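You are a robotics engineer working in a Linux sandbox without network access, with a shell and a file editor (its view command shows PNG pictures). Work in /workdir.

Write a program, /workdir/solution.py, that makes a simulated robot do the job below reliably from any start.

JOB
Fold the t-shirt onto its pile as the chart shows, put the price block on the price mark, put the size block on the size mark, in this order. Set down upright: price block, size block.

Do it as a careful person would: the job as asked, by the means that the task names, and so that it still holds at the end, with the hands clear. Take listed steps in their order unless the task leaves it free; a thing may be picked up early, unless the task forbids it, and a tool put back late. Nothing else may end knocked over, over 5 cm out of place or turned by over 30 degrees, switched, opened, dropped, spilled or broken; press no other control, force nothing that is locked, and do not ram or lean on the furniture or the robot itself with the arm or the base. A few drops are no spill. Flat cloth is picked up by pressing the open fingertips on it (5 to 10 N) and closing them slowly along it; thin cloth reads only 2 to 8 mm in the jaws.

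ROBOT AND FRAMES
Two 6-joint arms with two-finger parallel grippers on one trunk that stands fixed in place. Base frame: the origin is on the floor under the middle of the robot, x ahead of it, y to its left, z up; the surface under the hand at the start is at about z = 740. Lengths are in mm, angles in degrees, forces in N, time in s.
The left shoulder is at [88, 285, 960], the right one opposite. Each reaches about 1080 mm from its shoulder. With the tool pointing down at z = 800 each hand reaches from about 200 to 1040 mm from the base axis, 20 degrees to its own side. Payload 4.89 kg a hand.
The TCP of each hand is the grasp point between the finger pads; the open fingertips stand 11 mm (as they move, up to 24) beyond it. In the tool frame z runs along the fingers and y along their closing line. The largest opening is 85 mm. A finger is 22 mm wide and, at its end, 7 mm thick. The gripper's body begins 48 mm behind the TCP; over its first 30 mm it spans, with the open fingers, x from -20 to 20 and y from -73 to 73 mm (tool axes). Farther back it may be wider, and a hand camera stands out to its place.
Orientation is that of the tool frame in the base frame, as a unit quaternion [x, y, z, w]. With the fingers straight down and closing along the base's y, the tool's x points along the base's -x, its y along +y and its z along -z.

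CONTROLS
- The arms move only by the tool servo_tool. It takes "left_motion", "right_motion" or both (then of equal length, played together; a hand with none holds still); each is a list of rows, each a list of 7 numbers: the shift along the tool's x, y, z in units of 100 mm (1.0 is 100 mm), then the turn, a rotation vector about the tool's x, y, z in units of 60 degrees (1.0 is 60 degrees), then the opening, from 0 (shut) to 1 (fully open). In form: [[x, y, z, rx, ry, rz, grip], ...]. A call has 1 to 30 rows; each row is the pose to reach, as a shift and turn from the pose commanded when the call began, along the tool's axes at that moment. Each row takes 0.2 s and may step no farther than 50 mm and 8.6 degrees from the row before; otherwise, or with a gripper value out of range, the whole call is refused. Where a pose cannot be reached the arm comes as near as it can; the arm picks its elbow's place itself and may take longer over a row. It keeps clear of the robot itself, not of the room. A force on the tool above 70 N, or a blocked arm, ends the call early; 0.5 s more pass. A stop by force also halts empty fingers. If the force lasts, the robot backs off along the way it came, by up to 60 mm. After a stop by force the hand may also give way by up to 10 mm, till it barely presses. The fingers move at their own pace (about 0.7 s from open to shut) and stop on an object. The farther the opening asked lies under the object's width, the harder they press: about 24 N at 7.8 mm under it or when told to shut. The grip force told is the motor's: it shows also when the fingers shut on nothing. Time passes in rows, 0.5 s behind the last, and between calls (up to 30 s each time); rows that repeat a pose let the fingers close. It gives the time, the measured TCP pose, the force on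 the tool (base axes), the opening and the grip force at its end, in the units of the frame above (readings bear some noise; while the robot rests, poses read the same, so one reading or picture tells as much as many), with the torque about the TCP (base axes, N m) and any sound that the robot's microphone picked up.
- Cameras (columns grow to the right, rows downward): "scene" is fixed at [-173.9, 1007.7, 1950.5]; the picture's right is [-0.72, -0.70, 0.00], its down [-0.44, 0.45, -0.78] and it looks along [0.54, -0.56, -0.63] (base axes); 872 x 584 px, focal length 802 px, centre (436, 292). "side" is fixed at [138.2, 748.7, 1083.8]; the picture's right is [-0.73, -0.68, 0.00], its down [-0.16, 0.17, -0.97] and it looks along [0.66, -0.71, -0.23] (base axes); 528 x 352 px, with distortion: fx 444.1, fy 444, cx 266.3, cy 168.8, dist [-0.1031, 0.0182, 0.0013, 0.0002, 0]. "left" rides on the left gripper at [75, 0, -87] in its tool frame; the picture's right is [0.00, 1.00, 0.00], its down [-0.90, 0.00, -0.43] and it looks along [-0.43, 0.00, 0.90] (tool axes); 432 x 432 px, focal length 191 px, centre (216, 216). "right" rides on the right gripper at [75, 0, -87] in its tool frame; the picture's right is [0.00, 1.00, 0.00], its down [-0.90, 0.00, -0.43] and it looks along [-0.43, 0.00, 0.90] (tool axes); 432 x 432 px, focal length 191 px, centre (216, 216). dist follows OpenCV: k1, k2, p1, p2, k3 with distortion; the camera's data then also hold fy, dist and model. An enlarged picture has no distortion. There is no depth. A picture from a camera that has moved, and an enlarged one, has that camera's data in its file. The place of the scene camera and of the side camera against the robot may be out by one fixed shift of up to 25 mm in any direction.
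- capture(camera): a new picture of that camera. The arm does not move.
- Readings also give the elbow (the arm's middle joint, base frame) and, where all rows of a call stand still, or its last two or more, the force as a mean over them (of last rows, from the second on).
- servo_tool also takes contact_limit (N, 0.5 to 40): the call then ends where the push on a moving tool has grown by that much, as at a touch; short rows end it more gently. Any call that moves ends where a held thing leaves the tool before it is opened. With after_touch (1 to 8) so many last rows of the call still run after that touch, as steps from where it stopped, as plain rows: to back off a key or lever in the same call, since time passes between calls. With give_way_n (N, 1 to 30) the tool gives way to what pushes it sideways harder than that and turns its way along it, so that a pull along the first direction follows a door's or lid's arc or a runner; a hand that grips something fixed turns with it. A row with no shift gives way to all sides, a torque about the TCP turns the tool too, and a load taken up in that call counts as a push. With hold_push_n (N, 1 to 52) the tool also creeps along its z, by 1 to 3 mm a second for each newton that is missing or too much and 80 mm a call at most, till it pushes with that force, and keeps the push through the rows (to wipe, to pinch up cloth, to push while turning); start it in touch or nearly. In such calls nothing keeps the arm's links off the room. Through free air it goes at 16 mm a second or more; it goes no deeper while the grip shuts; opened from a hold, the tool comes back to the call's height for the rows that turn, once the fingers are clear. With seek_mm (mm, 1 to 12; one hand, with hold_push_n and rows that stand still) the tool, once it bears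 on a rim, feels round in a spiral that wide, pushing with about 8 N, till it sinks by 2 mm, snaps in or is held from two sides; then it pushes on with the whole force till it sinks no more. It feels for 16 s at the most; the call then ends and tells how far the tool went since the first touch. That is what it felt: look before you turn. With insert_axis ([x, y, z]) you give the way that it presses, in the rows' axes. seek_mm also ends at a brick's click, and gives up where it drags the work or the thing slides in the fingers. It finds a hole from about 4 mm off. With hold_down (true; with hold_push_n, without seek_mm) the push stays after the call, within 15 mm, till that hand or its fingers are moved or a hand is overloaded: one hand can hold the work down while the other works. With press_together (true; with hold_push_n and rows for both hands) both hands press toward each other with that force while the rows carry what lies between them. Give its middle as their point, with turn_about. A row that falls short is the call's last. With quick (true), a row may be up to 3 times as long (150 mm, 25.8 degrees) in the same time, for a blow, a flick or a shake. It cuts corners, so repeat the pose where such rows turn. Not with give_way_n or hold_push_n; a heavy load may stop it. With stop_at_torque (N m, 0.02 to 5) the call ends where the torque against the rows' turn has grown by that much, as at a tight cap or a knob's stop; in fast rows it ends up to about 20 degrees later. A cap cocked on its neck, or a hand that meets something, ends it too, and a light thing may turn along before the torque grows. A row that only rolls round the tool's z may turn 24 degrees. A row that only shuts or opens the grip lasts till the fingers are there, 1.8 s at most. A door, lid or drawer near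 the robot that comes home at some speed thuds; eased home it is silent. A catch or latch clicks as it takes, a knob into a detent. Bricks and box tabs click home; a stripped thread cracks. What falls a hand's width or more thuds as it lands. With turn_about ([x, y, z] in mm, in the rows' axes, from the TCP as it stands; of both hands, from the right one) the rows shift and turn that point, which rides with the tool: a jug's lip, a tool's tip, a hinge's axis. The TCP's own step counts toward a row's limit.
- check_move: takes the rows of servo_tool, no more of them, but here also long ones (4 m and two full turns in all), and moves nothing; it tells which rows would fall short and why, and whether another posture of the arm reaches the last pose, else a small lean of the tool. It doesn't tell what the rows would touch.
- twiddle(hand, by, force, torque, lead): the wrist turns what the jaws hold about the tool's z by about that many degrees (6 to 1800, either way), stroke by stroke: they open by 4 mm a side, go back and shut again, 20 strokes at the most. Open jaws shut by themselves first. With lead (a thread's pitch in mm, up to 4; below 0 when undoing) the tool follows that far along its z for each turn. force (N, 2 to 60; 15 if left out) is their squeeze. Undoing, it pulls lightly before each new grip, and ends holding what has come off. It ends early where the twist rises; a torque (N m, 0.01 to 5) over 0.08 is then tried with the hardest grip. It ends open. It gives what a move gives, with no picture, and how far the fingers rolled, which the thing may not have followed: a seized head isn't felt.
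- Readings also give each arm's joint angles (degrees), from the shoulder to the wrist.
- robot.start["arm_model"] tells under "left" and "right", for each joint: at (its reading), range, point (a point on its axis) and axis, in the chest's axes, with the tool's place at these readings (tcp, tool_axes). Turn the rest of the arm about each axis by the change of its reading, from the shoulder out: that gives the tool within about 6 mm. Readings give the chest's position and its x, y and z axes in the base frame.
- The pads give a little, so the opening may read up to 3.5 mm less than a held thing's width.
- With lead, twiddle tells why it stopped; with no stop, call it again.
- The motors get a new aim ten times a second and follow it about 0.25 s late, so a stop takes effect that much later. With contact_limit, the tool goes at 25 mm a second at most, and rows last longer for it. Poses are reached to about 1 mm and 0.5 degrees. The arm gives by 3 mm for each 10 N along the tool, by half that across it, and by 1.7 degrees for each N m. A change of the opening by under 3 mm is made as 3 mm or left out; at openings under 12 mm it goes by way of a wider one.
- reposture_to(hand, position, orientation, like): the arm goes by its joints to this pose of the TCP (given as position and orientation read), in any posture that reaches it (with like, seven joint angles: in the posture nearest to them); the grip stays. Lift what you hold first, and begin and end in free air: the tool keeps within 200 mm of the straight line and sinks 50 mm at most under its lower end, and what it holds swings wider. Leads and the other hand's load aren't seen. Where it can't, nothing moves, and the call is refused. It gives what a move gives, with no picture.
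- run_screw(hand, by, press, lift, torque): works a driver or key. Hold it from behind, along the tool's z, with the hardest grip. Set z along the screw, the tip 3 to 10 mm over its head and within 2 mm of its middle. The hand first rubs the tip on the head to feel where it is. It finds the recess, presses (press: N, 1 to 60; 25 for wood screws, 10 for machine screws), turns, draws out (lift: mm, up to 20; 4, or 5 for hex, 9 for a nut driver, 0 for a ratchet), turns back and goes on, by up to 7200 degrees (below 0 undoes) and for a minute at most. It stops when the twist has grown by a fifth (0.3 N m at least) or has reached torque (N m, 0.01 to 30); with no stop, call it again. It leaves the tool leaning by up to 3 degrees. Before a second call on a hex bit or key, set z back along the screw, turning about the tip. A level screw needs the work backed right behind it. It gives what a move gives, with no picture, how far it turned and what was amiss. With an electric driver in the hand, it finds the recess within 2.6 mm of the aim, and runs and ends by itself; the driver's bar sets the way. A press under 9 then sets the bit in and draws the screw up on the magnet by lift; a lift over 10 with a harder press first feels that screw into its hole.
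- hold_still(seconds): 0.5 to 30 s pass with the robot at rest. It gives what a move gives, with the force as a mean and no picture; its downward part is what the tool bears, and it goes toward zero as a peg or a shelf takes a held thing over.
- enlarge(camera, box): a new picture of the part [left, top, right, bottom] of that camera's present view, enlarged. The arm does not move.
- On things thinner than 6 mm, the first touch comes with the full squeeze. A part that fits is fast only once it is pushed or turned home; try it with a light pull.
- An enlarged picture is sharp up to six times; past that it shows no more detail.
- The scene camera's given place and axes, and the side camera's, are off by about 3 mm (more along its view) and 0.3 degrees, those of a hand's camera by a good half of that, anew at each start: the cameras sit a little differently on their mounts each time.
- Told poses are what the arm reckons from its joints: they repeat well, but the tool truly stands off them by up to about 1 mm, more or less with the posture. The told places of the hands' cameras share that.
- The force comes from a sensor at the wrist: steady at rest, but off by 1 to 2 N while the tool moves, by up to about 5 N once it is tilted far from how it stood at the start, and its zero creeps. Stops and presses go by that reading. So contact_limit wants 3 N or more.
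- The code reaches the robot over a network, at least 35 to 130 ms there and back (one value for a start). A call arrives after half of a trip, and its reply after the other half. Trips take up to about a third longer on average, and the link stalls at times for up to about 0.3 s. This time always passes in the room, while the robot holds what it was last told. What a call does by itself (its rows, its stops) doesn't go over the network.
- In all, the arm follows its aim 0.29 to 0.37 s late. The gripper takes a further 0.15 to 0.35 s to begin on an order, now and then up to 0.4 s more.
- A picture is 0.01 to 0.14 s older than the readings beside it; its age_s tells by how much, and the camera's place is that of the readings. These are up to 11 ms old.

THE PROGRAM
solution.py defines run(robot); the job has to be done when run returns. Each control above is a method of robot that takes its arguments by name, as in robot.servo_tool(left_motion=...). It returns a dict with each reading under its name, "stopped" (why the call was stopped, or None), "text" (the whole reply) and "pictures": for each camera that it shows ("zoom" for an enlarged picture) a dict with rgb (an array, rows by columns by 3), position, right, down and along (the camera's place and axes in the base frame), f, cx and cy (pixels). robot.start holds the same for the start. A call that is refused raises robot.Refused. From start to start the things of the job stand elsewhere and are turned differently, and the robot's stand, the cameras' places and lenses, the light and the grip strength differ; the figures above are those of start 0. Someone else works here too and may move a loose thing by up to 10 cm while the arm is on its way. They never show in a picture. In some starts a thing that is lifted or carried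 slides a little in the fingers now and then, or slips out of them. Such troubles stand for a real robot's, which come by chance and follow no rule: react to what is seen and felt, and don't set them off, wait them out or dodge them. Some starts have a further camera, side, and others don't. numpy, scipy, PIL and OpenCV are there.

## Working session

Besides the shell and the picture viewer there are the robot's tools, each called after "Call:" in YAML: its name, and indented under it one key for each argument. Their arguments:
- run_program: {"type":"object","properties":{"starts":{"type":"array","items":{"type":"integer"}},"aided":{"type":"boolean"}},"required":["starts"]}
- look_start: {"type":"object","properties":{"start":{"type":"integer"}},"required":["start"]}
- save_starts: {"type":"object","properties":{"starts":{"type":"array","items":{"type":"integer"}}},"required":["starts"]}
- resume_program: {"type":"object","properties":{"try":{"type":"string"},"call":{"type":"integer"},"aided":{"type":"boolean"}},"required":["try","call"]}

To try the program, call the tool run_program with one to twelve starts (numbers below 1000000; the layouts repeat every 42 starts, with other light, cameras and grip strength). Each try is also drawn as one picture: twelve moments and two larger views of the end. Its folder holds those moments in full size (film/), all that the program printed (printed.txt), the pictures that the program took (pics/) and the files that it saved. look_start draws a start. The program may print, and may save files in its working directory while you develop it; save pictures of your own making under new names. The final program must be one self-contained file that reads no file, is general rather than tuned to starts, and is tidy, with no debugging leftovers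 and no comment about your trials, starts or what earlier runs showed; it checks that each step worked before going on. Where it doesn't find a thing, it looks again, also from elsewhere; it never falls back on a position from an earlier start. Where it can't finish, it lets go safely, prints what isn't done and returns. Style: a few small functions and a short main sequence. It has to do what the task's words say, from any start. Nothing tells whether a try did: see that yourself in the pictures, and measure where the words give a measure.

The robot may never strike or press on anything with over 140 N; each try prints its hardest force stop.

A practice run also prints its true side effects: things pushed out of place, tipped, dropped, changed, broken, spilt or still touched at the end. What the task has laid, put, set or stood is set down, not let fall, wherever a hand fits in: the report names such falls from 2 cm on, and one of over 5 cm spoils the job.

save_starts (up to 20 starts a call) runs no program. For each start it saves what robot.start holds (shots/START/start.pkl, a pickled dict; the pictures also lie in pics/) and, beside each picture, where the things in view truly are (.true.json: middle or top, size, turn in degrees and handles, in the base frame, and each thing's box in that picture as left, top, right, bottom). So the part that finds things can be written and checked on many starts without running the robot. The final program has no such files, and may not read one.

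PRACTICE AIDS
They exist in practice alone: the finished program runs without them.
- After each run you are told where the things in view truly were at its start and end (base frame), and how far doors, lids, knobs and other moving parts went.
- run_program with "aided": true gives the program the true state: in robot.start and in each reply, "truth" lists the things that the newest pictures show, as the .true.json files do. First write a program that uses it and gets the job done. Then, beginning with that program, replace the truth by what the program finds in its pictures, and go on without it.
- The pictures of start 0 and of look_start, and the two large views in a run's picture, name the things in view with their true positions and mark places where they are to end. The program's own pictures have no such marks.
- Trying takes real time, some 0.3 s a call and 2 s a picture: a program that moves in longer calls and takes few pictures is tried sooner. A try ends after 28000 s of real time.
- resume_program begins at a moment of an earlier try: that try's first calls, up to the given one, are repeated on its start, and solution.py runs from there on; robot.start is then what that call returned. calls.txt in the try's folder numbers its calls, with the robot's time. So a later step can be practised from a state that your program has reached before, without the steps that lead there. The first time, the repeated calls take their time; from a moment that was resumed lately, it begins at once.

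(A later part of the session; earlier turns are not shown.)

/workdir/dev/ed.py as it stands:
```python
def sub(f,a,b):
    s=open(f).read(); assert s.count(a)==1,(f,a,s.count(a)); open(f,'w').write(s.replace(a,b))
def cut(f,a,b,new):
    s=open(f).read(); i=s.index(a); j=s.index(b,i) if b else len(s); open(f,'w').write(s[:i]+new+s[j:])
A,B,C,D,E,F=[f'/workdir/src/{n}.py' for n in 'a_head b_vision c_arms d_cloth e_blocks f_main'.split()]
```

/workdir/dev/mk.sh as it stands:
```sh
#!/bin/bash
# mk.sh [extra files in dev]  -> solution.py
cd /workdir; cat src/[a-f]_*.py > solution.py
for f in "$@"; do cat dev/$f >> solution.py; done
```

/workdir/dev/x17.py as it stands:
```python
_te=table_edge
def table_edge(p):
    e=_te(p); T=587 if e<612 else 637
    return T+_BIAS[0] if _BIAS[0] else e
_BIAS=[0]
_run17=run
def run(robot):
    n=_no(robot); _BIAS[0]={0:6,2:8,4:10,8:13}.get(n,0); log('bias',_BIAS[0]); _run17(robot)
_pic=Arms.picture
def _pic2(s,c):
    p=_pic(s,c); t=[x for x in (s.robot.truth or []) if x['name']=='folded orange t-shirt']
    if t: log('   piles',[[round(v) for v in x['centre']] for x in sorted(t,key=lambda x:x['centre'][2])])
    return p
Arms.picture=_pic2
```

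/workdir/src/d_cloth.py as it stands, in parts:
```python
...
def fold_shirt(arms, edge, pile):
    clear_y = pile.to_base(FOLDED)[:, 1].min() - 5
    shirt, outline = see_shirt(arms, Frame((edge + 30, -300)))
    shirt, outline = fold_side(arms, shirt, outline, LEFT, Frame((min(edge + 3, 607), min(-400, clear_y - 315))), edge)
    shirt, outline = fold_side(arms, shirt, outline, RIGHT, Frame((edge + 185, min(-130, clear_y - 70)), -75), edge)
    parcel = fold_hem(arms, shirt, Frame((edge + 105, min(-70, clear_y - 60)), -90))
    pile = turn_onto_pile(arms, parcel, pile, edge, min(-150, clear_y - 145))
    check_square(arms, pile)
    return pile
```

```bash
cd /workdir/dev; python3 - <<'EOF'
from ed import *
sub(D,"min(-130, clear_y - 70)","min(-130, clear_y - 85)")
EOF
for n in 25 2 18 13,856,72,-23 25,780,-10,-15 25,780,10,20 4,820,20,0 4,850,0,10 4,900,10,0; do echo $n; done | LIM=32 xargs -P 6 -n 1 python3 pc.py
```

```text
18 [768.0, 84.0] 1.0 {('make_way<look', 'left'): (22, [824, -98, 828]), ('release<turn_side_over', 'left'): (24, [767, -153, 793]), ('pinch<turn_hem_over', 'right'): (14, [761, -76, 767])}
25 [780, 10] 20 {('make_way<look', 'left'): (22, [824, -159, 828]), ('slide<fold_side', 'left'): (11, [785, -223, 768]), ('turn_side_over<fold_side', 'left'): (-6, [738, -222, 778]), ('release<turn_side_over', 'left'): (-6, [738, -222, 778]), ('pinch<turn_hem_over', 'right'): (14, [761, -172, 767])}
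25 [796.0, 1.0] 3.0 {('make_way<look', 'left'): (22, [797, -114, 845]), ('slide<fold_side', 'left'): (8, [824, -196, 798]), ('pinch<turn_side_over', 'right'): (13, [928, -160, 769]), ('turn_side_over<fold_side', 'left'): (-7, [738, -210, 778]), ('release<turn_side_over', 'left'): (-7, [738, -210, 778]), ('pinch<turn_hem_over', 'right'): (13, [761, -159, 767])}
2 [878.0, 70.0] 1.0 {('release<turn_side_over', 'left'): (13, [767, -153, 793]), ('pinch<turn_hem_over', 'right'): (15, [761, -89, 767])}
13 [856, 72] -23 {}
25 [780, -10] -15 {('make_way<look', 'left'): (22, [824, -176, 828]), ('pinch<turn_side_over', 'right'): (21, [928, -191, 769]), ('release<turn_side_over', 'left'): (13, [767, -232, 793])}
     pl<release call 21: short {'left': 73} clear (91, 'w3', 'upper', 0)
4 [850, 0] 10 {('make_way<look', 'left'): (22, [874, -157, 828]), ('slide<fold_side', 'left'): (11, [874, -207, 798]), ('pinch<turn_side_over', 'right'): (24, [947, -171, 769]), ('turn_side_over<fold_side', 'left'): (-7, [788, -221, 778]), ('release<turn_side_over', 'left'): (-7, [788, -221, 778]), ('pinch<turn_hem_over', 'right'): (13, [811, -170, 767])}
     pl<release call 21: short {'left': 82} clear (100, 'w3', 'upper', 3)
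4 [820, 20] 0 {('make_way<look', 'left'): (22, [874, -128, 828]), ('slide<fold_side', 'left'): (15, [874, -178, 798]), ('pinch<turn_side_over', 'right'): (18, [947, -152, 769]), ('turn_side_over<fold_side', 'left'): (-3, [788, -191, 778]), ('release<turn_side_over', 'left'): (-7, [808, -186, 778]), ('pinch<turn_hem_over', 'right'): (15, [811, -141, 767])}
4 [900, 10] 0 {('make_way<look', 'left'): (22, [874, -138, 828]), ('slide<fold_side', 'left'): (14, [874, -188, 768]), ('pinch<turn_side_over', 'right'): (8, [947, -152, 769]), ('turn_side_over<fold_side', 'left'): (7, [788, -201, 778]), ('release<turn_side_over', 'left'): (-7, [808, -196, 778]), ('pinch<turn_hem_over', 'right'): (15, [811, -151, 767])}
```

```bash
cd /workdir/dev; sed -i 's/{0:6,2:8,4:10,8:13}/{}/' x17.py; ./mk.sh hooks.py x17.py
```

```text
(no output)
```

Call:
run_program:
  starts: [361,338,354,349,344,348,357,353,350,346,355,359]
  aided: true

```text
start 361: the program ran to its end; ended at 221 s after 123 calls; force stops 0; side effects: none; picture: runs/050_start361/film.png
truly, at the start (base frame, mm): orange t-shirt middle [837.0, -364.0, 742.0], its own corners (two of the hem, then the upper outer ends) [[618.0, -547.0, 742.0], [594.0, -215.0, 742.0], [933.0, -104.0, 743.0], [970.0, -607.0, 743.0]], the middle of its top edge [1039.0, -349.0, 742.0], 100% lying open; price block middle [643.0, 263.0, 757.0], turned -48.0 degrees; price mark top [647.0, 90.0, 740.0], turned -90.0 degrees; size block middle [732.0, 178.0, 757.0], turned 91.0 degrees; size mark top [647.0, -5.0, 740.0], turned -90.0 degrees; folded orange t-shirt middle [796.0, 1.0, 792.0], turned -87.0 degrees; folded orange t-shirt middle [809.0, 3.0, 771.0], turned -86.0 degrees; folded orange t-shirt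 middle [802.0, 6.0, 750.0], turned -88.0 degrees
truly, at the end (base frame, mm): orange t-shirt middle [789.0, 2.0, 814.0], its own corners (two of the hem, then the upper outer ends) [[893.0, 36.0, 816.0], [892.0, -35.0, 813.0], [798.0, 42.0, 815.0], [815.0, -58.0, 812.0]], the middle of its top edge [900.0, 3.0, 808.0], 27% lying open; price block middle [648.0, 90.0, 757.0], turned -90.0 degrees; price mark top [647.0, 90.0, 740.0], turned -90.0 degrees; size block middle [650.0, -4.0, 757.0], turned 90.0 degrees; size mark top [647.0, -5.0, 740.0], turned -90.0 degrees; folded orange t-shirt middle [796.0, 1.0, 792.0], turned -87.0 degrees; folded orange t-shirt middle [809.0, 3.0, 771.0], turned -86.0 degrees; folded orange t-shirt middle [802.0, 6.0, 750.0], turned -88.0 degrees

start 338: the program ran to its end; ended at 218 s after 124 calls; force stops 0; side effects: none; picture: runs/050_start338/film.png
truly, at the start (base frame, mm): orange t-shirt middle [867.0, -300.0, 742.0], its own corners (two of the hem, then the upper outer ends) [[634.0, -465.0, 742.0], [637.0, -132.0, 742.0], [984.0, -49.0, 743.0], [980.0, -554.0, 743.0]], the middle of its top edge [1070.0, -302.0, 742.0], 100% lying open; price block middle [702.0, 196.0, 757.0], turned -77.0 degrees; price mark top [647.0, 140.0, 740.0], turned -90.0 degrees; size block middle [765.0, 307.0, 757.0], turned 42.0 degrees; size mark top [647.0, 45.0, 740.0], turned -90.0 degrees; folded orange t-shirt middle [878.0, 70.0, 792.0], turned -89.0 degrees; folded orange t-shirt middle [891.0, 70.0, 771.0], turned -88.0 degrees; folded orange t-shirt middle [882.0, 73.0, 750.0], turned -91.0 degrees
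truly, at the end (base frame, mm): orange t-shirt middle [866.0, 68.0, 814.0], its own corners (two of the hem, then the upper outer ends) [[981.0, 96.0, 814.0], [971.0, 40.0, 813.0], [869.0, 109.0, 816.0], [875.0, 7.0, 812.0]], the middle of its top edge [968.0, 74.0, 808.0], 26% lying open; price block middle [647.0, 136.0, 757.0], turned -90.0 degrees; price mark top [647.0, 140.0, 740.0], turned -90.0 degrees; size block middle [649.0, 44.0, 757.0], turned 90.0 degrees; size mark top [647.0, 45.0, 740.0], turned -90.0 degrees; folded orange t-shirt middle [878.0, 70.0, 792.0], turned -89.0 degrees; folded orange t-shirt middle [891.0, 70.0, 771.0], turned -88.0 degrees; folded orange t-shirt middle [882.0, 73.0, 750.0], turned -91.0 degrees

start 354: the program ran to its end; ended at 234 s after 124 calls; force stops 0; side effects: none; picture: runs/050_start354/film.png
truly, at the start (base frame, mm): orange t-shirt middle [849.0, -340.0, 742.0], its own corners (two of the hem, then the upper outer ends) [[604.0, -487.0, 742.0], [632.0, -155.0, 742.0], [984.0, -98.0, 743.0], [943.0, -601.0, 743.0]], the middle of its top edge [1051.0, -357.0, 742.0], 100% lying open; price block middle [823.0, 260.0, 757.0], turned 152.0 degrees; price mark top [647.0, 140.0, 740.0], turned -90.0 degrees; size block middle [693.0, 284.0, 757.0], turned -163.0 degrees; size mark top [647.0, 45.0, 740.0], turned -90.0 degrees; folded orange t-shirt middle [768.0, 84.0, 792.0], turned -89.0 degrees; folded orange t-shirt middle [781.0, 84.0, 771.0], turned -88.0 degrees; folded orange t-shirt middle [773.0, 87.0, 750.0], turned -91.0 degrees
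truly, at the end (base frame, mm): orange t-shirt middle [772.0, 78.0, 814.0], its own corners (two of the hem, then the upper outer ends) [[879.0, 120.0, 813.0], [882.0, 60.0, 817.0], [774.0, 121.0, 818.0], [804.0, 21.0, 812.0]], the middle of its top edge [876.0, 81.0, 810.0], 27% lying open; price block middle [642.0, 138.0, 757.0], turned -90.0 degrees; price mark top [647.0, 140.0, 740.0], turned -90.0 degrees; size block middle [645.0, 43.0, 757.0], turned -88.0 degrees; size mark top [647.0, 45.0, 740.0], turned -90.0 degrees; folded orange t-shirt middle [771.0, 84.0, 792.0], turned -89.0 degrees; folded orange t-shirt middle [784.0, 84.0, 771.0], turned -88.0 degrees; folded orange t-shirt middle [775.0, 87.0, 750.0], turned -91.0 degrees

start 349: the program ran to its end; ended at 258 s after 134 calls; force stops 0; side effects: none; picture: runs/050_start349/film.png
truly, at the start (base frame, mm): orange t-shirt middle [846.0, -417.0, 742.0], its own corners (two of the hem, then the upper outer ends) [[606.0, -571.0, 742.0], [623.0, -238.0, 742.0], [974.0, -171.0, 743.0], [947.0, -675.0, 743.0]], the middle of its top edge [1048.0, -427.0, 742.0], 100% lying open; price block middle [787.0, 254.0, 757.0], turned 83.0 degrees; price mark top [647.0, 90.0, 740.0], turned -90.0 degrees; size block middle [718.0, 252.0, 757.0], turned -154.0 degrees; size mark top [647.0, -5.0, 740.0], turned -90.0 degrees; folded orange t-shirt middle [856.0, 72.0, 792.0], turned -113.0 degrees; folded orange t-shirt middle [863.0, 68.0, 771.0], turned -111.0 degrees; folded orange t-shirt middle [859.0, 77.0, 750.0], turned -114.0 degrees
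truly, at the end (base frame, mm): orange t-shirt middle [852.0, 73.0, 814.0], its own corners (two of the hem, then the upper outer ends) [[962.0, 72.0, 812.0], [940.0, 6.0, 813.0], [879.0, 110.0, 816.0], [863.0, 14.0, 812.0]], the middle of its top edge [948.0, 35.0, 809.0], 27% lying open; price block middle [649.0, 92.0, 757.0], turned 90.0 degrees; price mark top [647.0, 90.0, 740.0], turned -90.0 degrees; size block middle [648.0, -4.0, 757.0], turned -90.0 degrees; size mark top [647.0, -5.0, 740.0], turned -90.0 degrees; folded orange t-shirt middle [856.0, 72.0, 792.0], turned -113.0 degrees; folded orange t-shirt middle [863.0, 68.0, 771.0], turned -111.0 degrees; folded orange t-shirt middle [859.0, 77.0, 750.0], turned -114.0 degrees

start 344: the program ran to its end; ended at 237 s after 123 calls; force stops 0; side effects: none; picture: runs/050_start344/film.png
truly, at the start (base frame, mm): orange t-shirt middle [850.0, -299.0, 742.0], its own corners (two of the hem, then the upper outer ends) [[618.0, -465.0, 742.0], [619.0, -132.0, 742.0], [966.0, -48.0, 743.0], [963.0, -552.0, 743.0]], the middle of its top edge [1053.0, -301.0, 742.0], 100% lying open; price block middle [784.0, 301.0, 757.0], turned -2.0 degrees; price mark top [647.0, 190.0, 740.0], turned -90.0 degrees; size block middle [871.0, 307.0, 757.0], turned 172.0 degrees; size mark top [647.0, 95.0, 740.0], turned -90.0 degrees; folded orange t-shirt middle [801.0, 129.0, 792.0], turned -64.0 degrees; folded orange t-shirt middle [811.0, 127.0, 771.0], turned -63.0 degrees; folded orange t-shirt middle [803.0, 130.0, 750.0], turned -66.0 degrees
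truly, at the end (base frame, mm): orange t-shirt middle [788.0, 125.0, 814.0], its own corners (two of the hem, then the upper outer ends) [[870.0, 193.0, 817.0], [905.0, 139.0, 812.0], [781.0, 170.0, 819.0], [824.0, 79.0, 811.0]], the middle of its top edge [877.0, 175.0, 810.0], 28% lying open; price block middle [646.0, 190.0, 757.0], turned -90.0 degrees; price mark top [647.0, 190.0, 740.0], turned -90.0 degrees; size block middle [649.0, 96.0, 757.0], turned -90.0 degrees; size mark top [647.0, 95.0, 740.0], turned -90.0 degrees; folded orange t-shirt middle [801.0, 129.0, 792.0], turned -64.0 degrees; folded orange t-shirt middle [811.0, 127.0, 771.0], turned -63.0 degrees; folded orange t-shirt middle [803.0, 130.0, 750.0], turned -66.0 degrees

start 348: the program ran to its end; ended at 232 s after 123 calls; force stops 0; side effects: none; picture: runs/050_start348/film.png
truly, at the start (base frame, mm): orange t-shirt middle [840.0, -269.0, 742.0], its own corners (two of the hem, then the upper outer ends) [[620.0, -451.0, 742.0], [598.0, -119.0, 742.0], [938.0, -9.0, 743.0], [972.0, -513.0, 743.0]], the middle of its top edge [1042.0, -255.0, 742.0], 100% lying open; price block middle [767.0, 283.0, 757.0], turned -113.0 degrees; price mark top [647.0, 190.0, 740.0], turned -90.0 degrees; size block middle [885.0, 335.0, 757.0], turned -173.0 degrees; size mark top [647.0, 95.0, 740.0], turned -90.0 degrees; folded orange t-shirt middle [795.0, 112.0, 792.0], turned -84.0 degrees; folded orange t-shirt middle [808.0, 116.0, 771.0], turned -83.0 degrees; folded orange t-shirt middle [801.0, 119.0, 750.0], turned -86.0 degrees
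truly, at the end (base frame, mm): orange t-shirt middle [785.0, 108.0, 814.0], its own corners (two of the hem, then the upper outer ends) [[891.0, 156.0, 818.0], [895.0, 95.0, 817.0], [786.0, 158.0, 815.0], [819.0, 64.0, 811.0]], the middle of its top edge [885.0, 124.0, 808.0], 27% lying open; price block middle [649.0, 192.0, 757.0], turned -90.0 degrees; price mark top [647.0, 190.0, 740.0], turned -90.0 degrees; size block middle [648.0, 97.0, 757.0], turned -90.0 degrees; size mark top [647.0, 95.0, 740.0], turned -90.0 degrees; folded orange t-shirt middle [795.0, 112.0, 792.0], turned -84.0 degrees; folded orange t-shirt middle [808.0, 116.0, 771.0], turned -83.0 degrees; folded orange t-shirt middle [801.0, 119.0, 750.0], turned -86.0 degrees

start 357: the program ran to its end; ended at 237 s after 124 calls; force stops 0; side effects: none; picture: runs/050_start357/film.png
truly, at the start (base frame, mm): orange t-shirt middle [867.0, -327.0, 742.0], its own corners (two of the hem, then the upper outer ends) [[635.0, -494.0, 742.0], [635.0, -161.0, 742.0], [982.0, -75.0, 743.0], [982.0, -580.0, 743.0]], the middle of its top edge [1070.0, -327.0, 742.0], 100% lying open; price block middle [823.0, 294.0, 757.0], turned -172.0 degrees; price mark top [647.0, 190.0, 740.0], turned -90.0 degrees; size block middle [727.0, 322.0, 757.0], turned 132.0 degrees; size mark top [647.0, 95.0, 740.0], turned -90.0 degrees; folded orange t-shirt middle [763.0, 127.0, 792.0], turned -104.0 degrees; folded orange t-shirt middle [772.0, 117.0, 771.0], turned -103.0 degrees; folded orange t-shirt middle [767.0, 126.0, 750.0], turned -106.0 degrees
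truly, at the end (base frame, mm): orange t-shirt middle [760.0, 128.0, 815.0], its own corners (two of the hem, then the upper outer ends) [[872.0, 134.0, 817.0], [856.0, 74.0, 813.0], [786.0, 175.0, 816.0], [770.0, 75.0, 812.0]], the middle of its top edge [863.0, 102.0, 810.0], 26% lying open; price block middle [647.0, 189.0, 757.0], turned -104.0 degrees; price mark top [647.0, 190.0, 740.0], turned -90.0 degrees; size block middle [627.0, 100.0, 757.0], turned 77.0 degrees; size mark top [647.0, 95.0, 740.0], turned -90.0 degrees; folded orange t-shirt middle [764.0, 126.0, 792.0], turned -104.0 degrees; folded orange t-shirt middle [773.0, 116.0, 771.0], turned -103.0 degrees; folded orange t-shirt middle [768.0, 125.0, 750.0], turned -105.0 degrees

start 353: the program ran to its end; ended at 239 s after 123 calls; force stops 0; side effects: none; picture: runs/050_start353/film.png
truly, at the start (base frame, mm): orange t-shirt middle [850.0, -286.0, 742.0], its own corners (two of the hem, then the upper outer ends) [[619.0, -454.0, 742.0], [618.0, -121.0, 742.0], [964.0, -34.0, 743.0], [966.0, -538.0, 743.0]], the middle of its top edge [1053.0, -286.0, 742.0], 100% lying open; price block middle [642.0, 363.0, 757.0], turned 136.0 degrees; price mark top [647.0, 190.0, 740.0], turned -90.0 degrees; size block middle [828.0, 333.0, 757.0], turned 49.0 degrees; size mark top [647.0, 95.0, 740.0], turned -90.0 degrees; folded orange t-shirt middle [766.0, 144.0, 792.0], turned -68.0 degrees; folded orange t-shirt middle [777.0, 143.0, 771.0], turned -67.0 degrees; folded orange t-shirt middle [769.0, 147.0, 750.0], turned -69.0 degrees
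truly, at the end (base frame, mm): orange t-shirt middle [762.0, 136.0, 814.0], its own corners (two of the hem, then the upper outer ends) [[843.0, 201.0, 819.0], [871.0, 146.0, 812.0], [742.0, 185.0, 816.0], [802.0, 92.0, 811.0]], the middle of its top edge [856.0, 189.0, 814.0], 28% lying open; price block middle [644.0, 205.0, 757.0], turned 22.0 degrees; price mark top [647.0, 190.0, 740.0], turned -90.0 degrees; size block middle [650.0, 96.0, 757.0], turned 113.0 degrees; size mark top [647.0, 95.0, 740.0], turned -90.0 degrees; folded orange t-shirt middle [770.0, 142.0, 792.0], turned -66.0 degrees; folded orange t-shirt middle [780.0, 140.0, 771.0], turned -64.0 degrees; folded orange t-shirt middle [773.0, 144.0, 750.0], turned -67.0 degrees

start 350: the program ran to its end; ended at 228 s after 123 calls; force stops 0; side effects: none; picture: runs/050_start350/film.png
truly, at the start (base frame, mm): orange t-shirt middle [819.0, -201.0, 742.0], its own corners (two of the hem, then the upper outer ends) [[588.0, -368.0, 742.0], [587.0, -35.0, 742.0], [934.0, 51.0, 743.0], [934.0, -454.0, 743.0]], the middle of its top edge [1022.0, -201.0, 742.0], 100% lying open; price block middle [757.0, 364.0, 757.0], turned 46.0 degrees; price mark top [647.0, 240.0, 740.0], turned -90.0 degrees; size block middle [890.0, 334.0, 757.0], turned 10.0 degrees; size mark top [647.0, 145.0, 740.0], turned -90.0 degrees; folded orange t-shirt middle [773.0, 166.0, 792.0], turned -96.0 degrees; folded orange t-shirt middle [783.0, 160.0, 771.0], turned -95.0 degrees; folded orange t-shirt middle [777.0, 164.0, 750.0], turned -97.0 degrees
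truly, at the end (base frame, mm): orange t-shirt middle [763.0, 172.0, 814.0], its own corners (two of the hem, then the upper outer ends) [[876.0, 172.0, 818.0], [866.0, 132.0, 812.0], [772.0, 220.0, 815.0], [770.0, 121.0, 815.0]], the middle of its top edge [860.0, 159.0, 808.0], 28% lying open; price block middle [650.0, 240.0, 757.0], turned 90.0 degrees; price mark top [647.0, 240.0, 740.0], turned -90.0 degrees; size block middle [646.0, 145.0, 757.0], turned 85.0 degrees; size mark top [647.0, 145.0, 740.0], turned -90.0 degrees; folded orange t-shirt middle [776.0, 166.0, 792.0], turned -96.0 degrees; folded orange t-shirt middle [786.0, 160.0, 771.0], turned -95.0 degrees; folded orange t-shirt middle [780.0, 164.0, 750.0], turned -97.0 degrees; basket tray middle [545.0, -945.0, 978.0], turned 179.0 degrees

start 346: the program ran to its end; ended at 240 s after 132 calls; force stops 0; side effects: none; picture: runs/050_start346/film.png
truly, at the start (base frame, mm): orange t-shirt middle [841.0, -305.0, 742.0], its own corners (two of the hem, then the upper outer ends) [[622.0, -488.0, 742.0], [598.0, -156.0, 742.0], [937.0, -45.0, 743.0], [974.0, -548.0, 743.0]], the middle of its top edge [1043.0, -290.0, 742.0], 100% lying open; price block middle [643.0, 336.0, 757.0], turned 76.0 degrees; price mark top [647.0, 190.0, 740.0], turned -90.0 degrees; size block middle [837.0, 351.0, 757.0], turned 108.0 degrees; size mark top [647.0, 95.0, 740.0], turned -90.0 degrees; folded orange t-shirt middle [761.0, 161.0, 792.0], turned -93.0 degrees; folded orange t-shirt middle [772.0, 157.0, 771.0], turned -92.0 degrees; folded orange t-shirt middle [765.0, 160.0, 750.0], turned -95.0 degrees
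truly, at the end (base frame, mm): orange t-shirt middle [758.0, 161.0, 813.0], its own corners (two of the hem, then the upper outer ends) [[865.0, 186.0, 813.0], [863.0, 121.0, 812.0], [771.0, 208.0, 815.0], [779.0, 103.0, 811.0]], the middle of its top edge [864.0, 156.0, 810.0], 27% lying open; price block middle [636.0, 193.0, 757.0], turned 88.0 degrees; price mark top [647.0, 190.0, 740.0], turned -90.0 degrees; size block middle [632.0, 96.0, 757.0], turned 90.0 degrees; size mark top [647.0, 95.0, 740.0], turned -90.0 degrees; folded orange t-shirt middle [764.0, 161.0, 792.0], turned -94.0 degrees; folded orange t-shirt middle [774.0, 156.0, 771.0], turned -92.0 degrees; folded orange t-shirt middle [768.0, 160.0, 750.0], turned -95.0 degrees

start 355: the program ran to its end; ended at 248 s after 124 calls; force stops 0; side effects: none; picture: runs/050_start355/film.png
truly, at the start (base frame, mm): orange t-shirt middle [900.0, -289.0, 742.0], its own corners (two of the hem, then the upper outer ends) [[660.0, -442.0, 742.0], [678.0, -110.0, 742.0], [1028.0, -43.0, 743.0], [1001.0, -547.0, 743.0]], the middle of its top edge [1102.0, -300.0, 742.0], 100% lying open; price block middle [778.0, 309.0, 757.0], turned 155.0 degrees; price mark top [697.0, 190.0, 740.0], turned -90.0 degrees; size block middle [945.0, 307.0, 757.0], turned 119.0 degrees; size mark top [697.0, 95.0, 740.0], turned -90.0 degrees; folded orange t-shirt middle [805.0, 109.0, 792.0], turned -90.0 degrees
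truly, at the end (base frame, mm): orange t-shirt middle [794.0, 109.0, 814.0], its own corners (two of the hem, then the upper outer ends) [[905.0, 144.0, 822.0], [911.0, 69.0, 816.0], [795.0, 155.0, 816.0], [813.0, 55.0, 811.0]], the middle of its top edge [892.0, 123.0, 815.0], 27% lying open; price block middle [680.0, 190.0, 757.0], turned -90.0 degrees; price mark top [697.0, 190.0, 740.0], turned -90.0 degrees; size block middle [681.0, 92.0, 757.0], turned 91.0 degrees; size mark top [697.0, 95.0, 740.0], turned -90.0 degrees; folded orange t-shirt middle [809.0, 109.0, 792.0], turned -89.0 degrees; folded orange t-shirt middle [822.0, 108.0, 771.0], turned -88.0 degrees; folded orange t-shirt middle [814.0, 112.0, 750.0], turned -91.0 degrees

start 359: the program ran to its end; ended at 223 s after 124 calls; force stops 0; side effects: none; picture: runs/050_start359/film.png
truly, at the start (base frame, mm): orange t-shirt middle [845.0, -290.0, 742.0], its own corners (two of the hem, then the upper outer ends) [[604.0, -443.0, 742.0], [623.0, -110.0, 742.0], [974.0, -44.0, 743.0], [945.0, -548.0, 743.0]], the middle of its top edge [1047.0, -301.0, 742.0], 100% lying open; price block middle [650.0, 290.0, 757.0], turned 154.0 degrees; price mark top [647.0, 190.0, 740.0], turned -90.0 degrees; size block middle [756.0, 345.0, 757.0], turned -91.0 degrees; size mark top [647.0, 95.0, 740.0], turned -90.0 degrees; folded orange t-shirt middle [833.0, 136.0, 792.0], turned -75.0 degrees
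truly, at the end (base frame, mm): orange t-shirt middle [823.0, 133.0, 814.0], its own corners (two of the hem, then the upper outer ends) [[917.0, 182.0, 813.0], [937.0, 125.0, 813.0], [817.0, 180.0, 816.0], [864.0, 83.0, 811.0]], the middle of its top edge [926.0, 162.0, 810.0], 27% lying open; price block middle [646.0, 189.0, 757.0], turned 90.0 degrees; price mark top [647.0, 190.0, 740.0], turned -90.0 degrees; size block middle [646.0, 95.0, 757.0], turned -90.0 degrees; size mark top [647.0, 95.0, 740.0], turned -90.0 degrees; folded orange t-shirt middle [833.0, 136.0, 792.0], turned -75.0 degrees; folded orange t-shirt middle [845.0, 139.0, 771.0], turned -74.0 degrees; folded orange t-shirt middle [838.0, 145.0, 750.0], turned -76.0 degrees
```

```bash
cd /workdir; for s in 349 346; do echo == $s; cat runs/050_start$s/printed.txt; grep -v "truth\|piles" runs/050_start$s/log.txt | sed -n '/pile fold end/,$p' | cut -c1-175 | grep -v "make_way\|enlarge\|capture" ; done | head -90; cd dev;  python3 tv4.py '../runs/050*';  python3 scan.py '../runs/050*/scan*'
```

```text
== 349
  pile fold end F(753,115,-21.7)
[87] check_square<fold_shirt t=179 | l [862 235 957] e[-0.4  0.6 -0.5] F[ 1.7 -0.7  0.7] w85.1 f0.0 
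  > find_block F(788,255,84.3)
  > find_block F(718,254,26.6)
  > plan_grasp ((270 30) F(648,91,-270.0))
[99] approach<pick_up t=191 | l [779 257 862] e[0.5 1.1 0.8] F[-0.7 -0.8 -0.6] w85.1 f0.0 
  > find_block F(786,255,83.2)
[101] approach<pick_up t=192 | l [776 257 807] e[0.  1.  0.2] F[-0.8 -0.9 -1. ] w77.1 f0.1 
[102] pick_up<set_block t=195 | l [776 257 772] e[0.1 0.9 0.7] F[-0.8 -0.9 -0.8] w77.1 f0.1 
[103] pick_up<set_block t=196 | l [776 257 772] e[0.  0.9 0.6] F[-0.8 -0.5 -0.8] w0.0 f26.3 
[104] let_go<recovering t=201 | l [776 257 832] e[-0.2  0.9  0.2] F[-0.8 -0.6 -1.2] w22.1 f0.0 | r [ 598 -520 1058] e[-0.1  0.   0.6] F[ 0.1  0.6 -0.5] w85.1 f0.0 
  > find_block F(872,235,77.0)
  > stands_at False
  > find_block F(718,253,25.6)
  > plan_grasp ((180 10) F(648,91,-270.0))
[108] approach<pick_up t=210 | l [873 240 868] e[0.4 1.  0.7] F[0.9 0.  0.2] w84.8 f0.0 
  > find_block F(873,233,77.9)
[110] approach<pick_up t=212 | l [874 239 813] e[0.3 1.1 0.6] F[0.6 0.  0.3] w49.9 f0.0 
[111] pick_up<set_block t=214 | l [874 239 778] e[0.4 1.2 0.7] F[0.9 0.  0.6] w49.9 f0.1 
[112] pick_up<set_block t=215 | l [874 239 778] e[0.5 1.2 0.8] F[0.8 0.4 0.7] w28.2 f34.6 
[113] put_down<set_block t=222 | l [648 156 783] e[ 0.4  1.1 -0.4] F[ 0.5  0.  -0.5] w28.2 f35.3 
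[114] put_down<set_block t=225 | l [648  96 783] e[ 0.4  1.4 -0.5] F[ 0.8  0.  -0.2] w28.2 f34.6 
[115] put_down<set_block t=226 | l [649  96 778] e[ 0.4 -0.4  3.5] F[-1.   0.4  7. ] w28.2 f35.2 
[116] put_down<set_block t=228 | l [649  96 778] e[ 0.4 -0.4  3.5] F[0.7 0.2 0.1] w38.7 f0.1 
[117] put_down<set_block t=229 | l [648  96 895] e[-0.6 -0.2 -3.1] F[ 0.5 -0.1  0. ] w38.7 f0.0 
  > find_block F(650,93,90.0)
  > stands_at True
  > find_block F(718,254,26.6)
  > find_block None
  > plan_grasp ((0 10) F(648,-5,90.0))
[122] approach<pick_up t=236 | l [715 253 867] e[ 0.3  0.3 -0.2] F[-0.1  0.  -0.3] w85.1 f0.0 
  > find_block F(717,253,26.6)
[124] approach<pick_up t=238 | l [714 252 812] e[ 0.2  0.3 -0.1] F[-0.5 -0.2 -0.8] w50.6 f0.0 
[125] pick_up<set_block t=240 | l [713 252 777] e[-0.2  0.3 -0.2] F[-0.7  0.1  0. ] w50.6 f0.1 
[126] pick_up<set_block t=242 | l [713 252 777] e[-0.2  0.4 -0.2] F[-0.7  0.1  0. ] w28.2 f34.9 
[127] put_down<set_block t=248 | l [648  -9 783] e[-0.1 -0.3 -0.1] F[-0.8  0.6 -0.7] w28.2 f35.2 
[128] put_down<set_block t=250 | l [648  -9 777] e[0.2 0.  1.9] F[-1.1  1.   3.5] w28.2 f35.1 
[129] put_down<set_block t=251 | l [648  -9 777] e[0.1 0.  0. ] F[-0.6  0.5 -0.3] w38.7 f0.0 
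[130] put_down<set_block t=253 | l [648  -9 895] e[-0.2  0.2 -2.2] F[-0.5  0.6 -0.5] w38.7 f0.0 
  > find_block F(650,-3,90.0)
  > stands_at True
  > find_block F(650,93,90.0)
  > stands_at True
wall 1132
== 346
  pile fold end F(648,166,-2.4)
[87] check_square<fold_shirt t=173 | l [711 314 957] e[-0.5 -0.5 -0.5] F[-0.5 -3.  -0.5] w85.1 f0.1 
  > find_block F(639,336,76.0)
  > find_block F(837,351,108.4)
  > plan_grasp ((270 10) F(635,193,-272.4))
[97] approach<pick_up t=182 | l [635 337 864] e[-0.6  0.6 -0.3] F[-0.5 -0.9  0.9] w85.1 f0.1 
  > find_block F(641,336,76.0)
[99] approach<pick_up t=183 | l [637 336 808] e[-0.3  0.1 -0.4] F[-0.1 -0.6  0.7] w77.1 f0.0 
[100] pick_up<set_block t=186 | l [637 336 773] e[-0.3 -0.1 -1. ] F[ 0.  -0.4  0.9] w77.1 f0.0 
[101] pick_up<set_block t=188 | l [637 336 773] e[-0.3 -0.1 -0.7] F[ 0.  -0.3  1.1] w54.7 f36.6 
[102] put_down<set_block t=192 | l [631 194 779] e[-0.5  0.4 -0.9] F[-1.3 -0.2  0.3] w54.7 f36.4 
[103] put_down<set_block t=194 | l [631 193 773] e[-0.5  0.3  1.3] F[-1.1 -0.2  4.5] w54.7 f36.3 
[104] put_down<set_block t=196 | l [631 193 773] e[-0.6  0.3  1.4] F[ 0.  -0.6  0.7] w65.9 f0.0 
[105] put_down<set_block t=197 | l [631 194 892] e[ 0.1  0.1 -1.5] F[ 0.  -0.3  0.1] w65.9 f0.0 
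  > find_block F(636,191,90.0)
  > stands_at True
  > find_block F(837,351,108.4)
  > find_block None
  > plan_grasp ((270 10) F(631,97,-270.0))
[110] approach<pick_up t=202 | l [834 350 863] e[-0.2 -0.1 -0.6] F[-0.3  0.2  0.9] w85.1 f0.0 
  > find_block F(835,350,108.0)
[112] approach<pick_up t=204 | l [832 348 808] e[-0.2 -0.5 -0.3] F[0.  0.2 0.4] w77.1 f0.1 
[113] pick_up<set_block t=206 | l [832 348 773] e[-0.2 -0.5 -1.1] F[0.1 0.6 1. ] w76.8 f0.1 
[114] pick_up<set_block t=208 | l [832 348 773] e[-0.1 -0.5 -0.9] F[0.3 0.7 0.9] w0.0 f29.1 
[115] let_go<recovering t=212 | l [832 349 833] e[-0.1 -0.3 -0.6] F[-0.3  0.2  0.3] w22.1 f0.1 | r [ 601 -520 1061] e[0.8 0.5 0.7] F[ 0.1 -0.2 -0.3] w85.1 f0.0 
  > find_block F(757,350,108.4)
  > stands_at False
  > find_block None
  > plan_grasp ((270 10) F(631,97,-270.0))
[119] approach<pick_up t=218 | l [753 348 863] e[-0.1 -0.2 -0.5] F[-0.5 -0.2  1.5] w84.8 f0.1 
  > find_block F(758,349,108.4)
[121] approach<pick_up t=219 | l [755 348 808] e[ 0.2  0.  -0.3] F[0.  0.1 0.7] w76.8 f0.1 
[122] pick_up<set_block t=221 | l [755 348 774] e[ 0.3 -0.2 -0.2] F[-0.3  0.3  1.3] w76.8 f0.0 
[123] pick_up<set_block t=223 | l [755 348 774] e[ 0.2 -0.3 -0.1] F[-0.3  0.5  3.8] w54.7 f36.0 
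[124] put_down<set_block t=230 | l [611 127 798] e[-0.2 -0.2 -0.6] F[-0.5 -0.4  0.3] w54.7 f36.3 
[125] put_down<set_block t=232 | l [627  96 780] e[-0.4 -0.5 -0.3] F[-0.1  0.1  0.2] w54.7 f36.5 
[126] put_down<set_block t=234 | l [628  96 774] e[-0.  -0.6  1.9] F[-1.3  0.5  5. ] w54.7 f36.6 
[127] put_down<set_block t=235 | l [628  96 774] e[-0.  -0.6  2. ] F[-0.5  0.   0.8] w65.9 f0.0 
[128] put_down<set_block t=237 | l [627  97 891] e[-0.4  0.4 -2.8] F[0.1 0.3 0.2] w65.9 f0.1 
  > find_block F(634,96,90.0)
  > stands_at True
  > find_block F(636,192,90.0)
  > stands_at True
wall 1145
338 miss [ -7.  -1. -11.  -1.]
344 miss [ 0.  2. -8.  8.]
346 miss [ 5. -5.  1.  3.]
348 miss [ 4. -6. -7.  2.]
349 miss [-6. -4. -1.  4.]
350 miss [-1.  0. -4.  8.]
353 miss [ 7. -4. -5. -0.]
354 miss [  3. -10.   5.   3.]
355 miss [  0.  -3. -13.   1.]
357 miss [ 5. -1.  2.  1.]
359 miss [ 3. -1. -7.  1.]
361 miss [-0. -5.  4. 10.]
050/338_096_pile z pct 5,25,50,75,95,99.5: [16. 24. 28. 30. 35. 38.]
050/344_094_pile z pct 5,25,50,75,95,99.5: [17. 20. 24. 28. 32. 34.]
050/346_094_pile z pct 5,25,50,75,95,99.5: [12. 17. 20. 24. 28. 28.]
050/348_094_pile z pct 5,25,50,75,95,99.5: [10. 18. 22. 28. 34. 36.]
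050/349_096_pile z pct 5,25,50,75,95,99.5: [14. 20. 23. 28. 34. 48.]
050/350_094_pile z pct 5,25,50,75,95,99.5: [ 6. 16. 20. 24. 29. 30.]
050/353_094_pile z pct 5,25,50,75,95,99.5: [ 8. 16. 20. 26. 29. 30.]
050/354_094_pile z pct 5,25,50,75,95,99.5: [14. 22. 26. 30. 34. 35.]
050/355_095_pile z pct 5,25,50,75,95,99.5: [11. 16. 20. 23. 28. 30.]
050/357_094_pile z pct 5,25,50,75,95,99.5: [12. 20. 24. 28. 32. 34.]
050/359_095_pile z pct 5,25,50,75,95,99.5: [12. 18. 23. 28. 30. 32.]
050/361_095_pile z pct 5,25,50,75,95,99.5: [12. 17. 22. 26. 30. 32.]
```

View /workdir/dev/t.png

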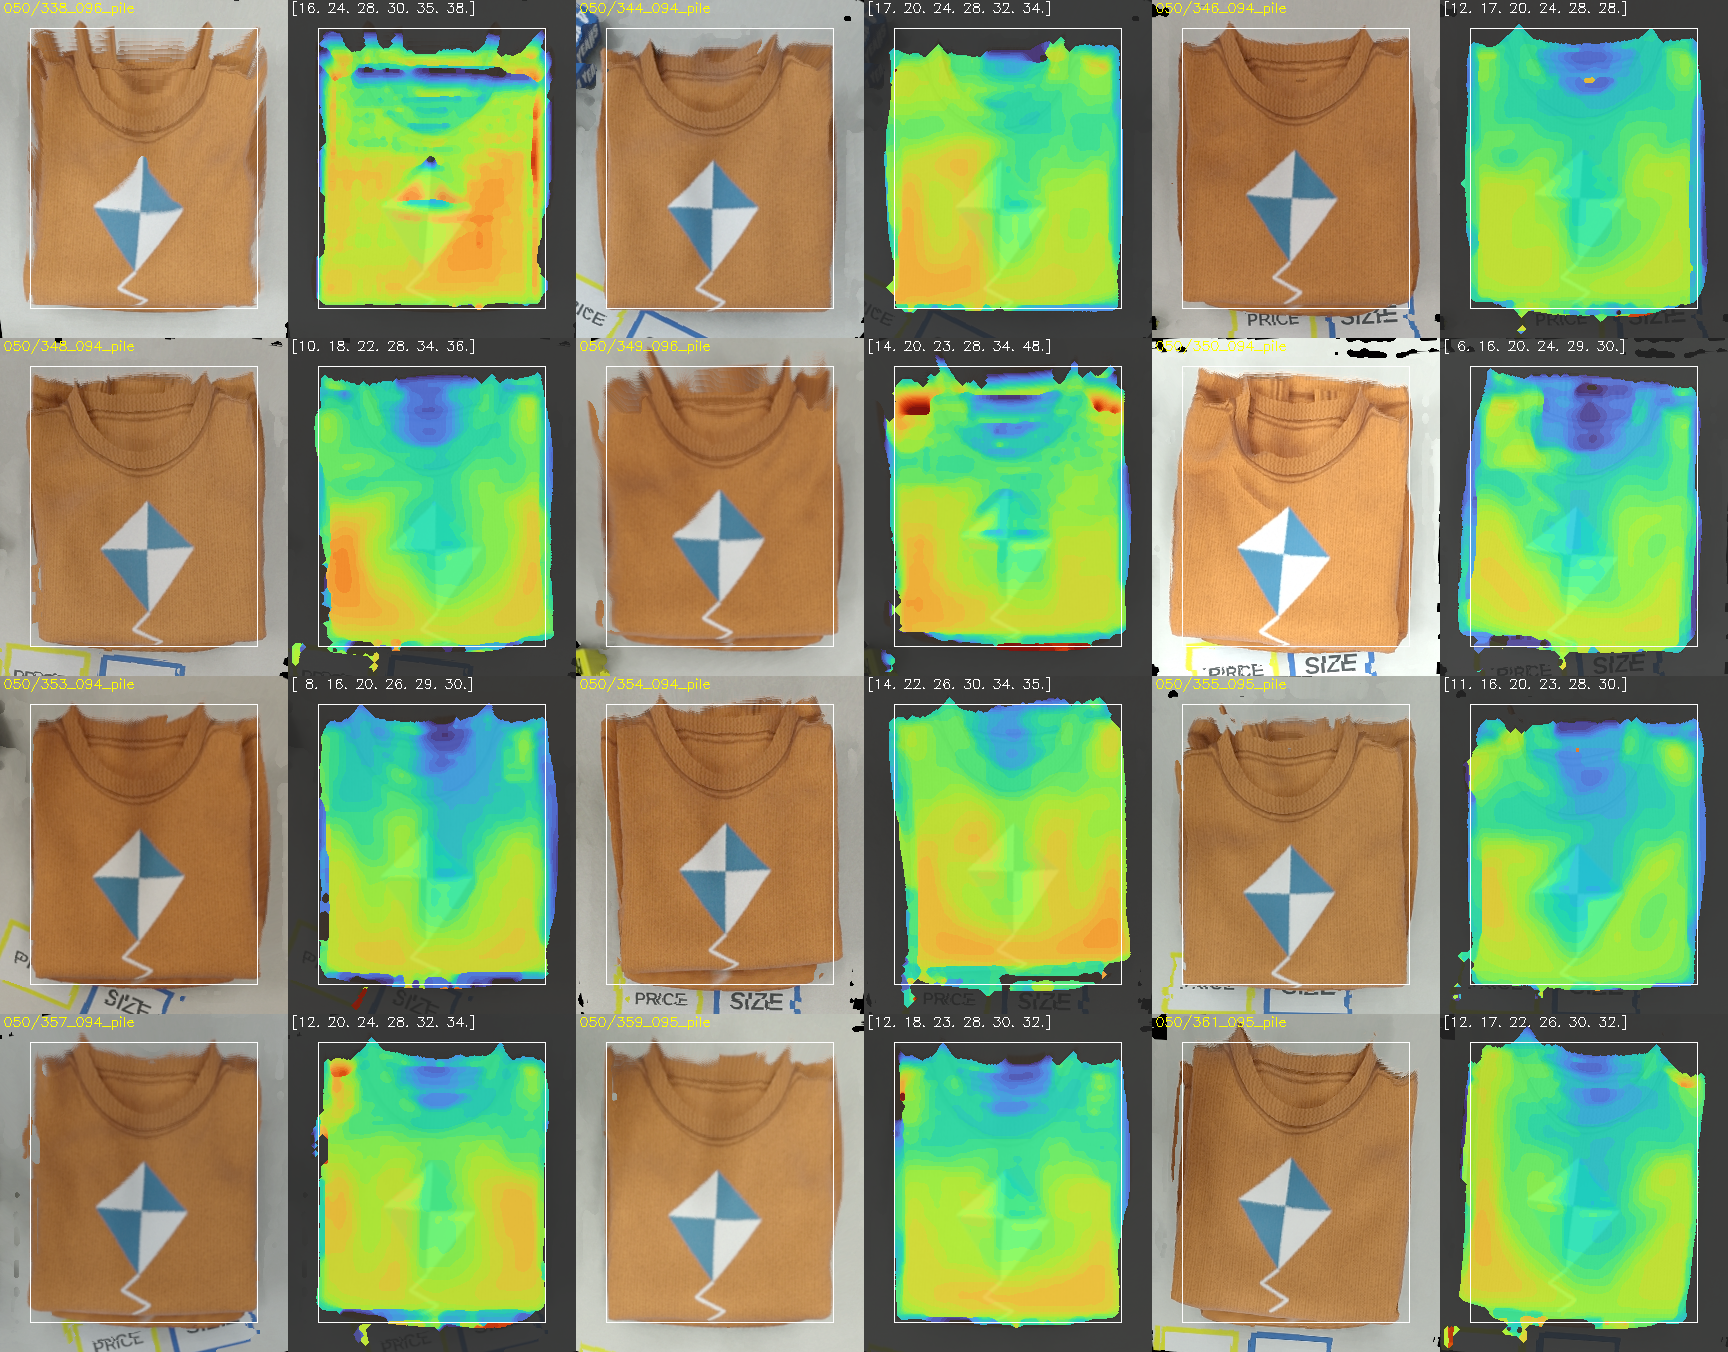

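```bash
cd /workdir; dev/mk.sh; wc solution.py; awk 'length>120{print FILENAME":"NR": "length}' solution.py; python3 -m pyflakes solution.py 2>&1 | head; python3 - <<'EOF'
import ast,re
s=open('solution.py').read(); t=ast.parse(s)
names=[n.name for n in ast.walk(t) if isinstance(n,(ast.FunctionDef,ast.ClassDef))]+[x.id for n in t.body if isinstance(n,ast.Assign) for y in n.targets for x in ast.walk(y) if isinstance(x,ast.Name)]
print([n for n in set(names) if len(re.findall(r'\b'+n+r'\b',s))<2])
for n in ast.walk(t):
    if isinstance(n,ast.FunctionDef):
        used={x.id for x in ast.walk(n) if isinstance(x,ast.Name) and isinstance(x.ctx,ast.Load)}
        un=[a.arg for a in n.args.args if a.arg not in used]+[x.id for x in ast.walk(n) if isinstance(x,ast.Name) and isinstance(x.ctx,ast.Store) and x.id not in used and x.id!='_']
        if un: print(n.name,un)
print(sorted([(n.end_lineno-n.lineno+1,n.name) for n in ast.walk(t) if isinstance(n,ast.FunctionDef)])[-8:])
print([l for l in s.split('\n') if '#' in l])
EOF
grep -n "print\|open(\|truth" solution.py
```

```text
  845  5152 40076 solution.py
python3.13: No module named pyflakes
['__call__']
[(16, 'find_band'), (18, 'lay_on_pile'), (20, 'find_block'), (20, 'turn_hem_over'), (22, 'set_block'), (23, 'turn_side_over'), (25, 'plan_route'), (29, 'plan_grasp')]
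["# The flat shirt's left half as (distance from the hem, distance from the middle).", '# The same for a folded shirt, from its centre.', '# Plan views have one pixel a millimetre, with rows along x and columns along y.', "# Where a side is pinched: the point of the edge, the edge's direction, how far in the inner pad", "# stands, the tool's tilt, and the distance from the shirt's middle of the line that it swings round.", '# Where the hands press to slide the shirt before each fold, as (along, to the left, tilt).', "# Where the hands take the hem, and the folded shirt's open end, as (to the left, tilt).", '# ---------------------------------------------------------------- geometry', '# ---------------------------------------------------------------- reading pictures', '# ---------------------------------------------------------------- moving the arms', '# ---------------------------------------------------------------- handling cloth', '    goal = goal.moved(100, yaw=-2).moved(-100)  # the cloth lags a little behind the turning hand', '# ---------------------------------------------------------------- handling blocks', '# ---------------------------------------------------------------- the job']
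171:    """Where orange cloth lies, its print included."""
255:    Its footprint is what its silhouettes at table height and at the height of its top have in common.
844:        print(f"Not done: {', '.join(to_do)} ({trouble})")
```

```bash
cd /workdir; cp solution.py dev/final_v1.py; md5sum solution.py
```

```text
23d8fc4d8d24cf8d83d45a852e57d303  solution.py
```

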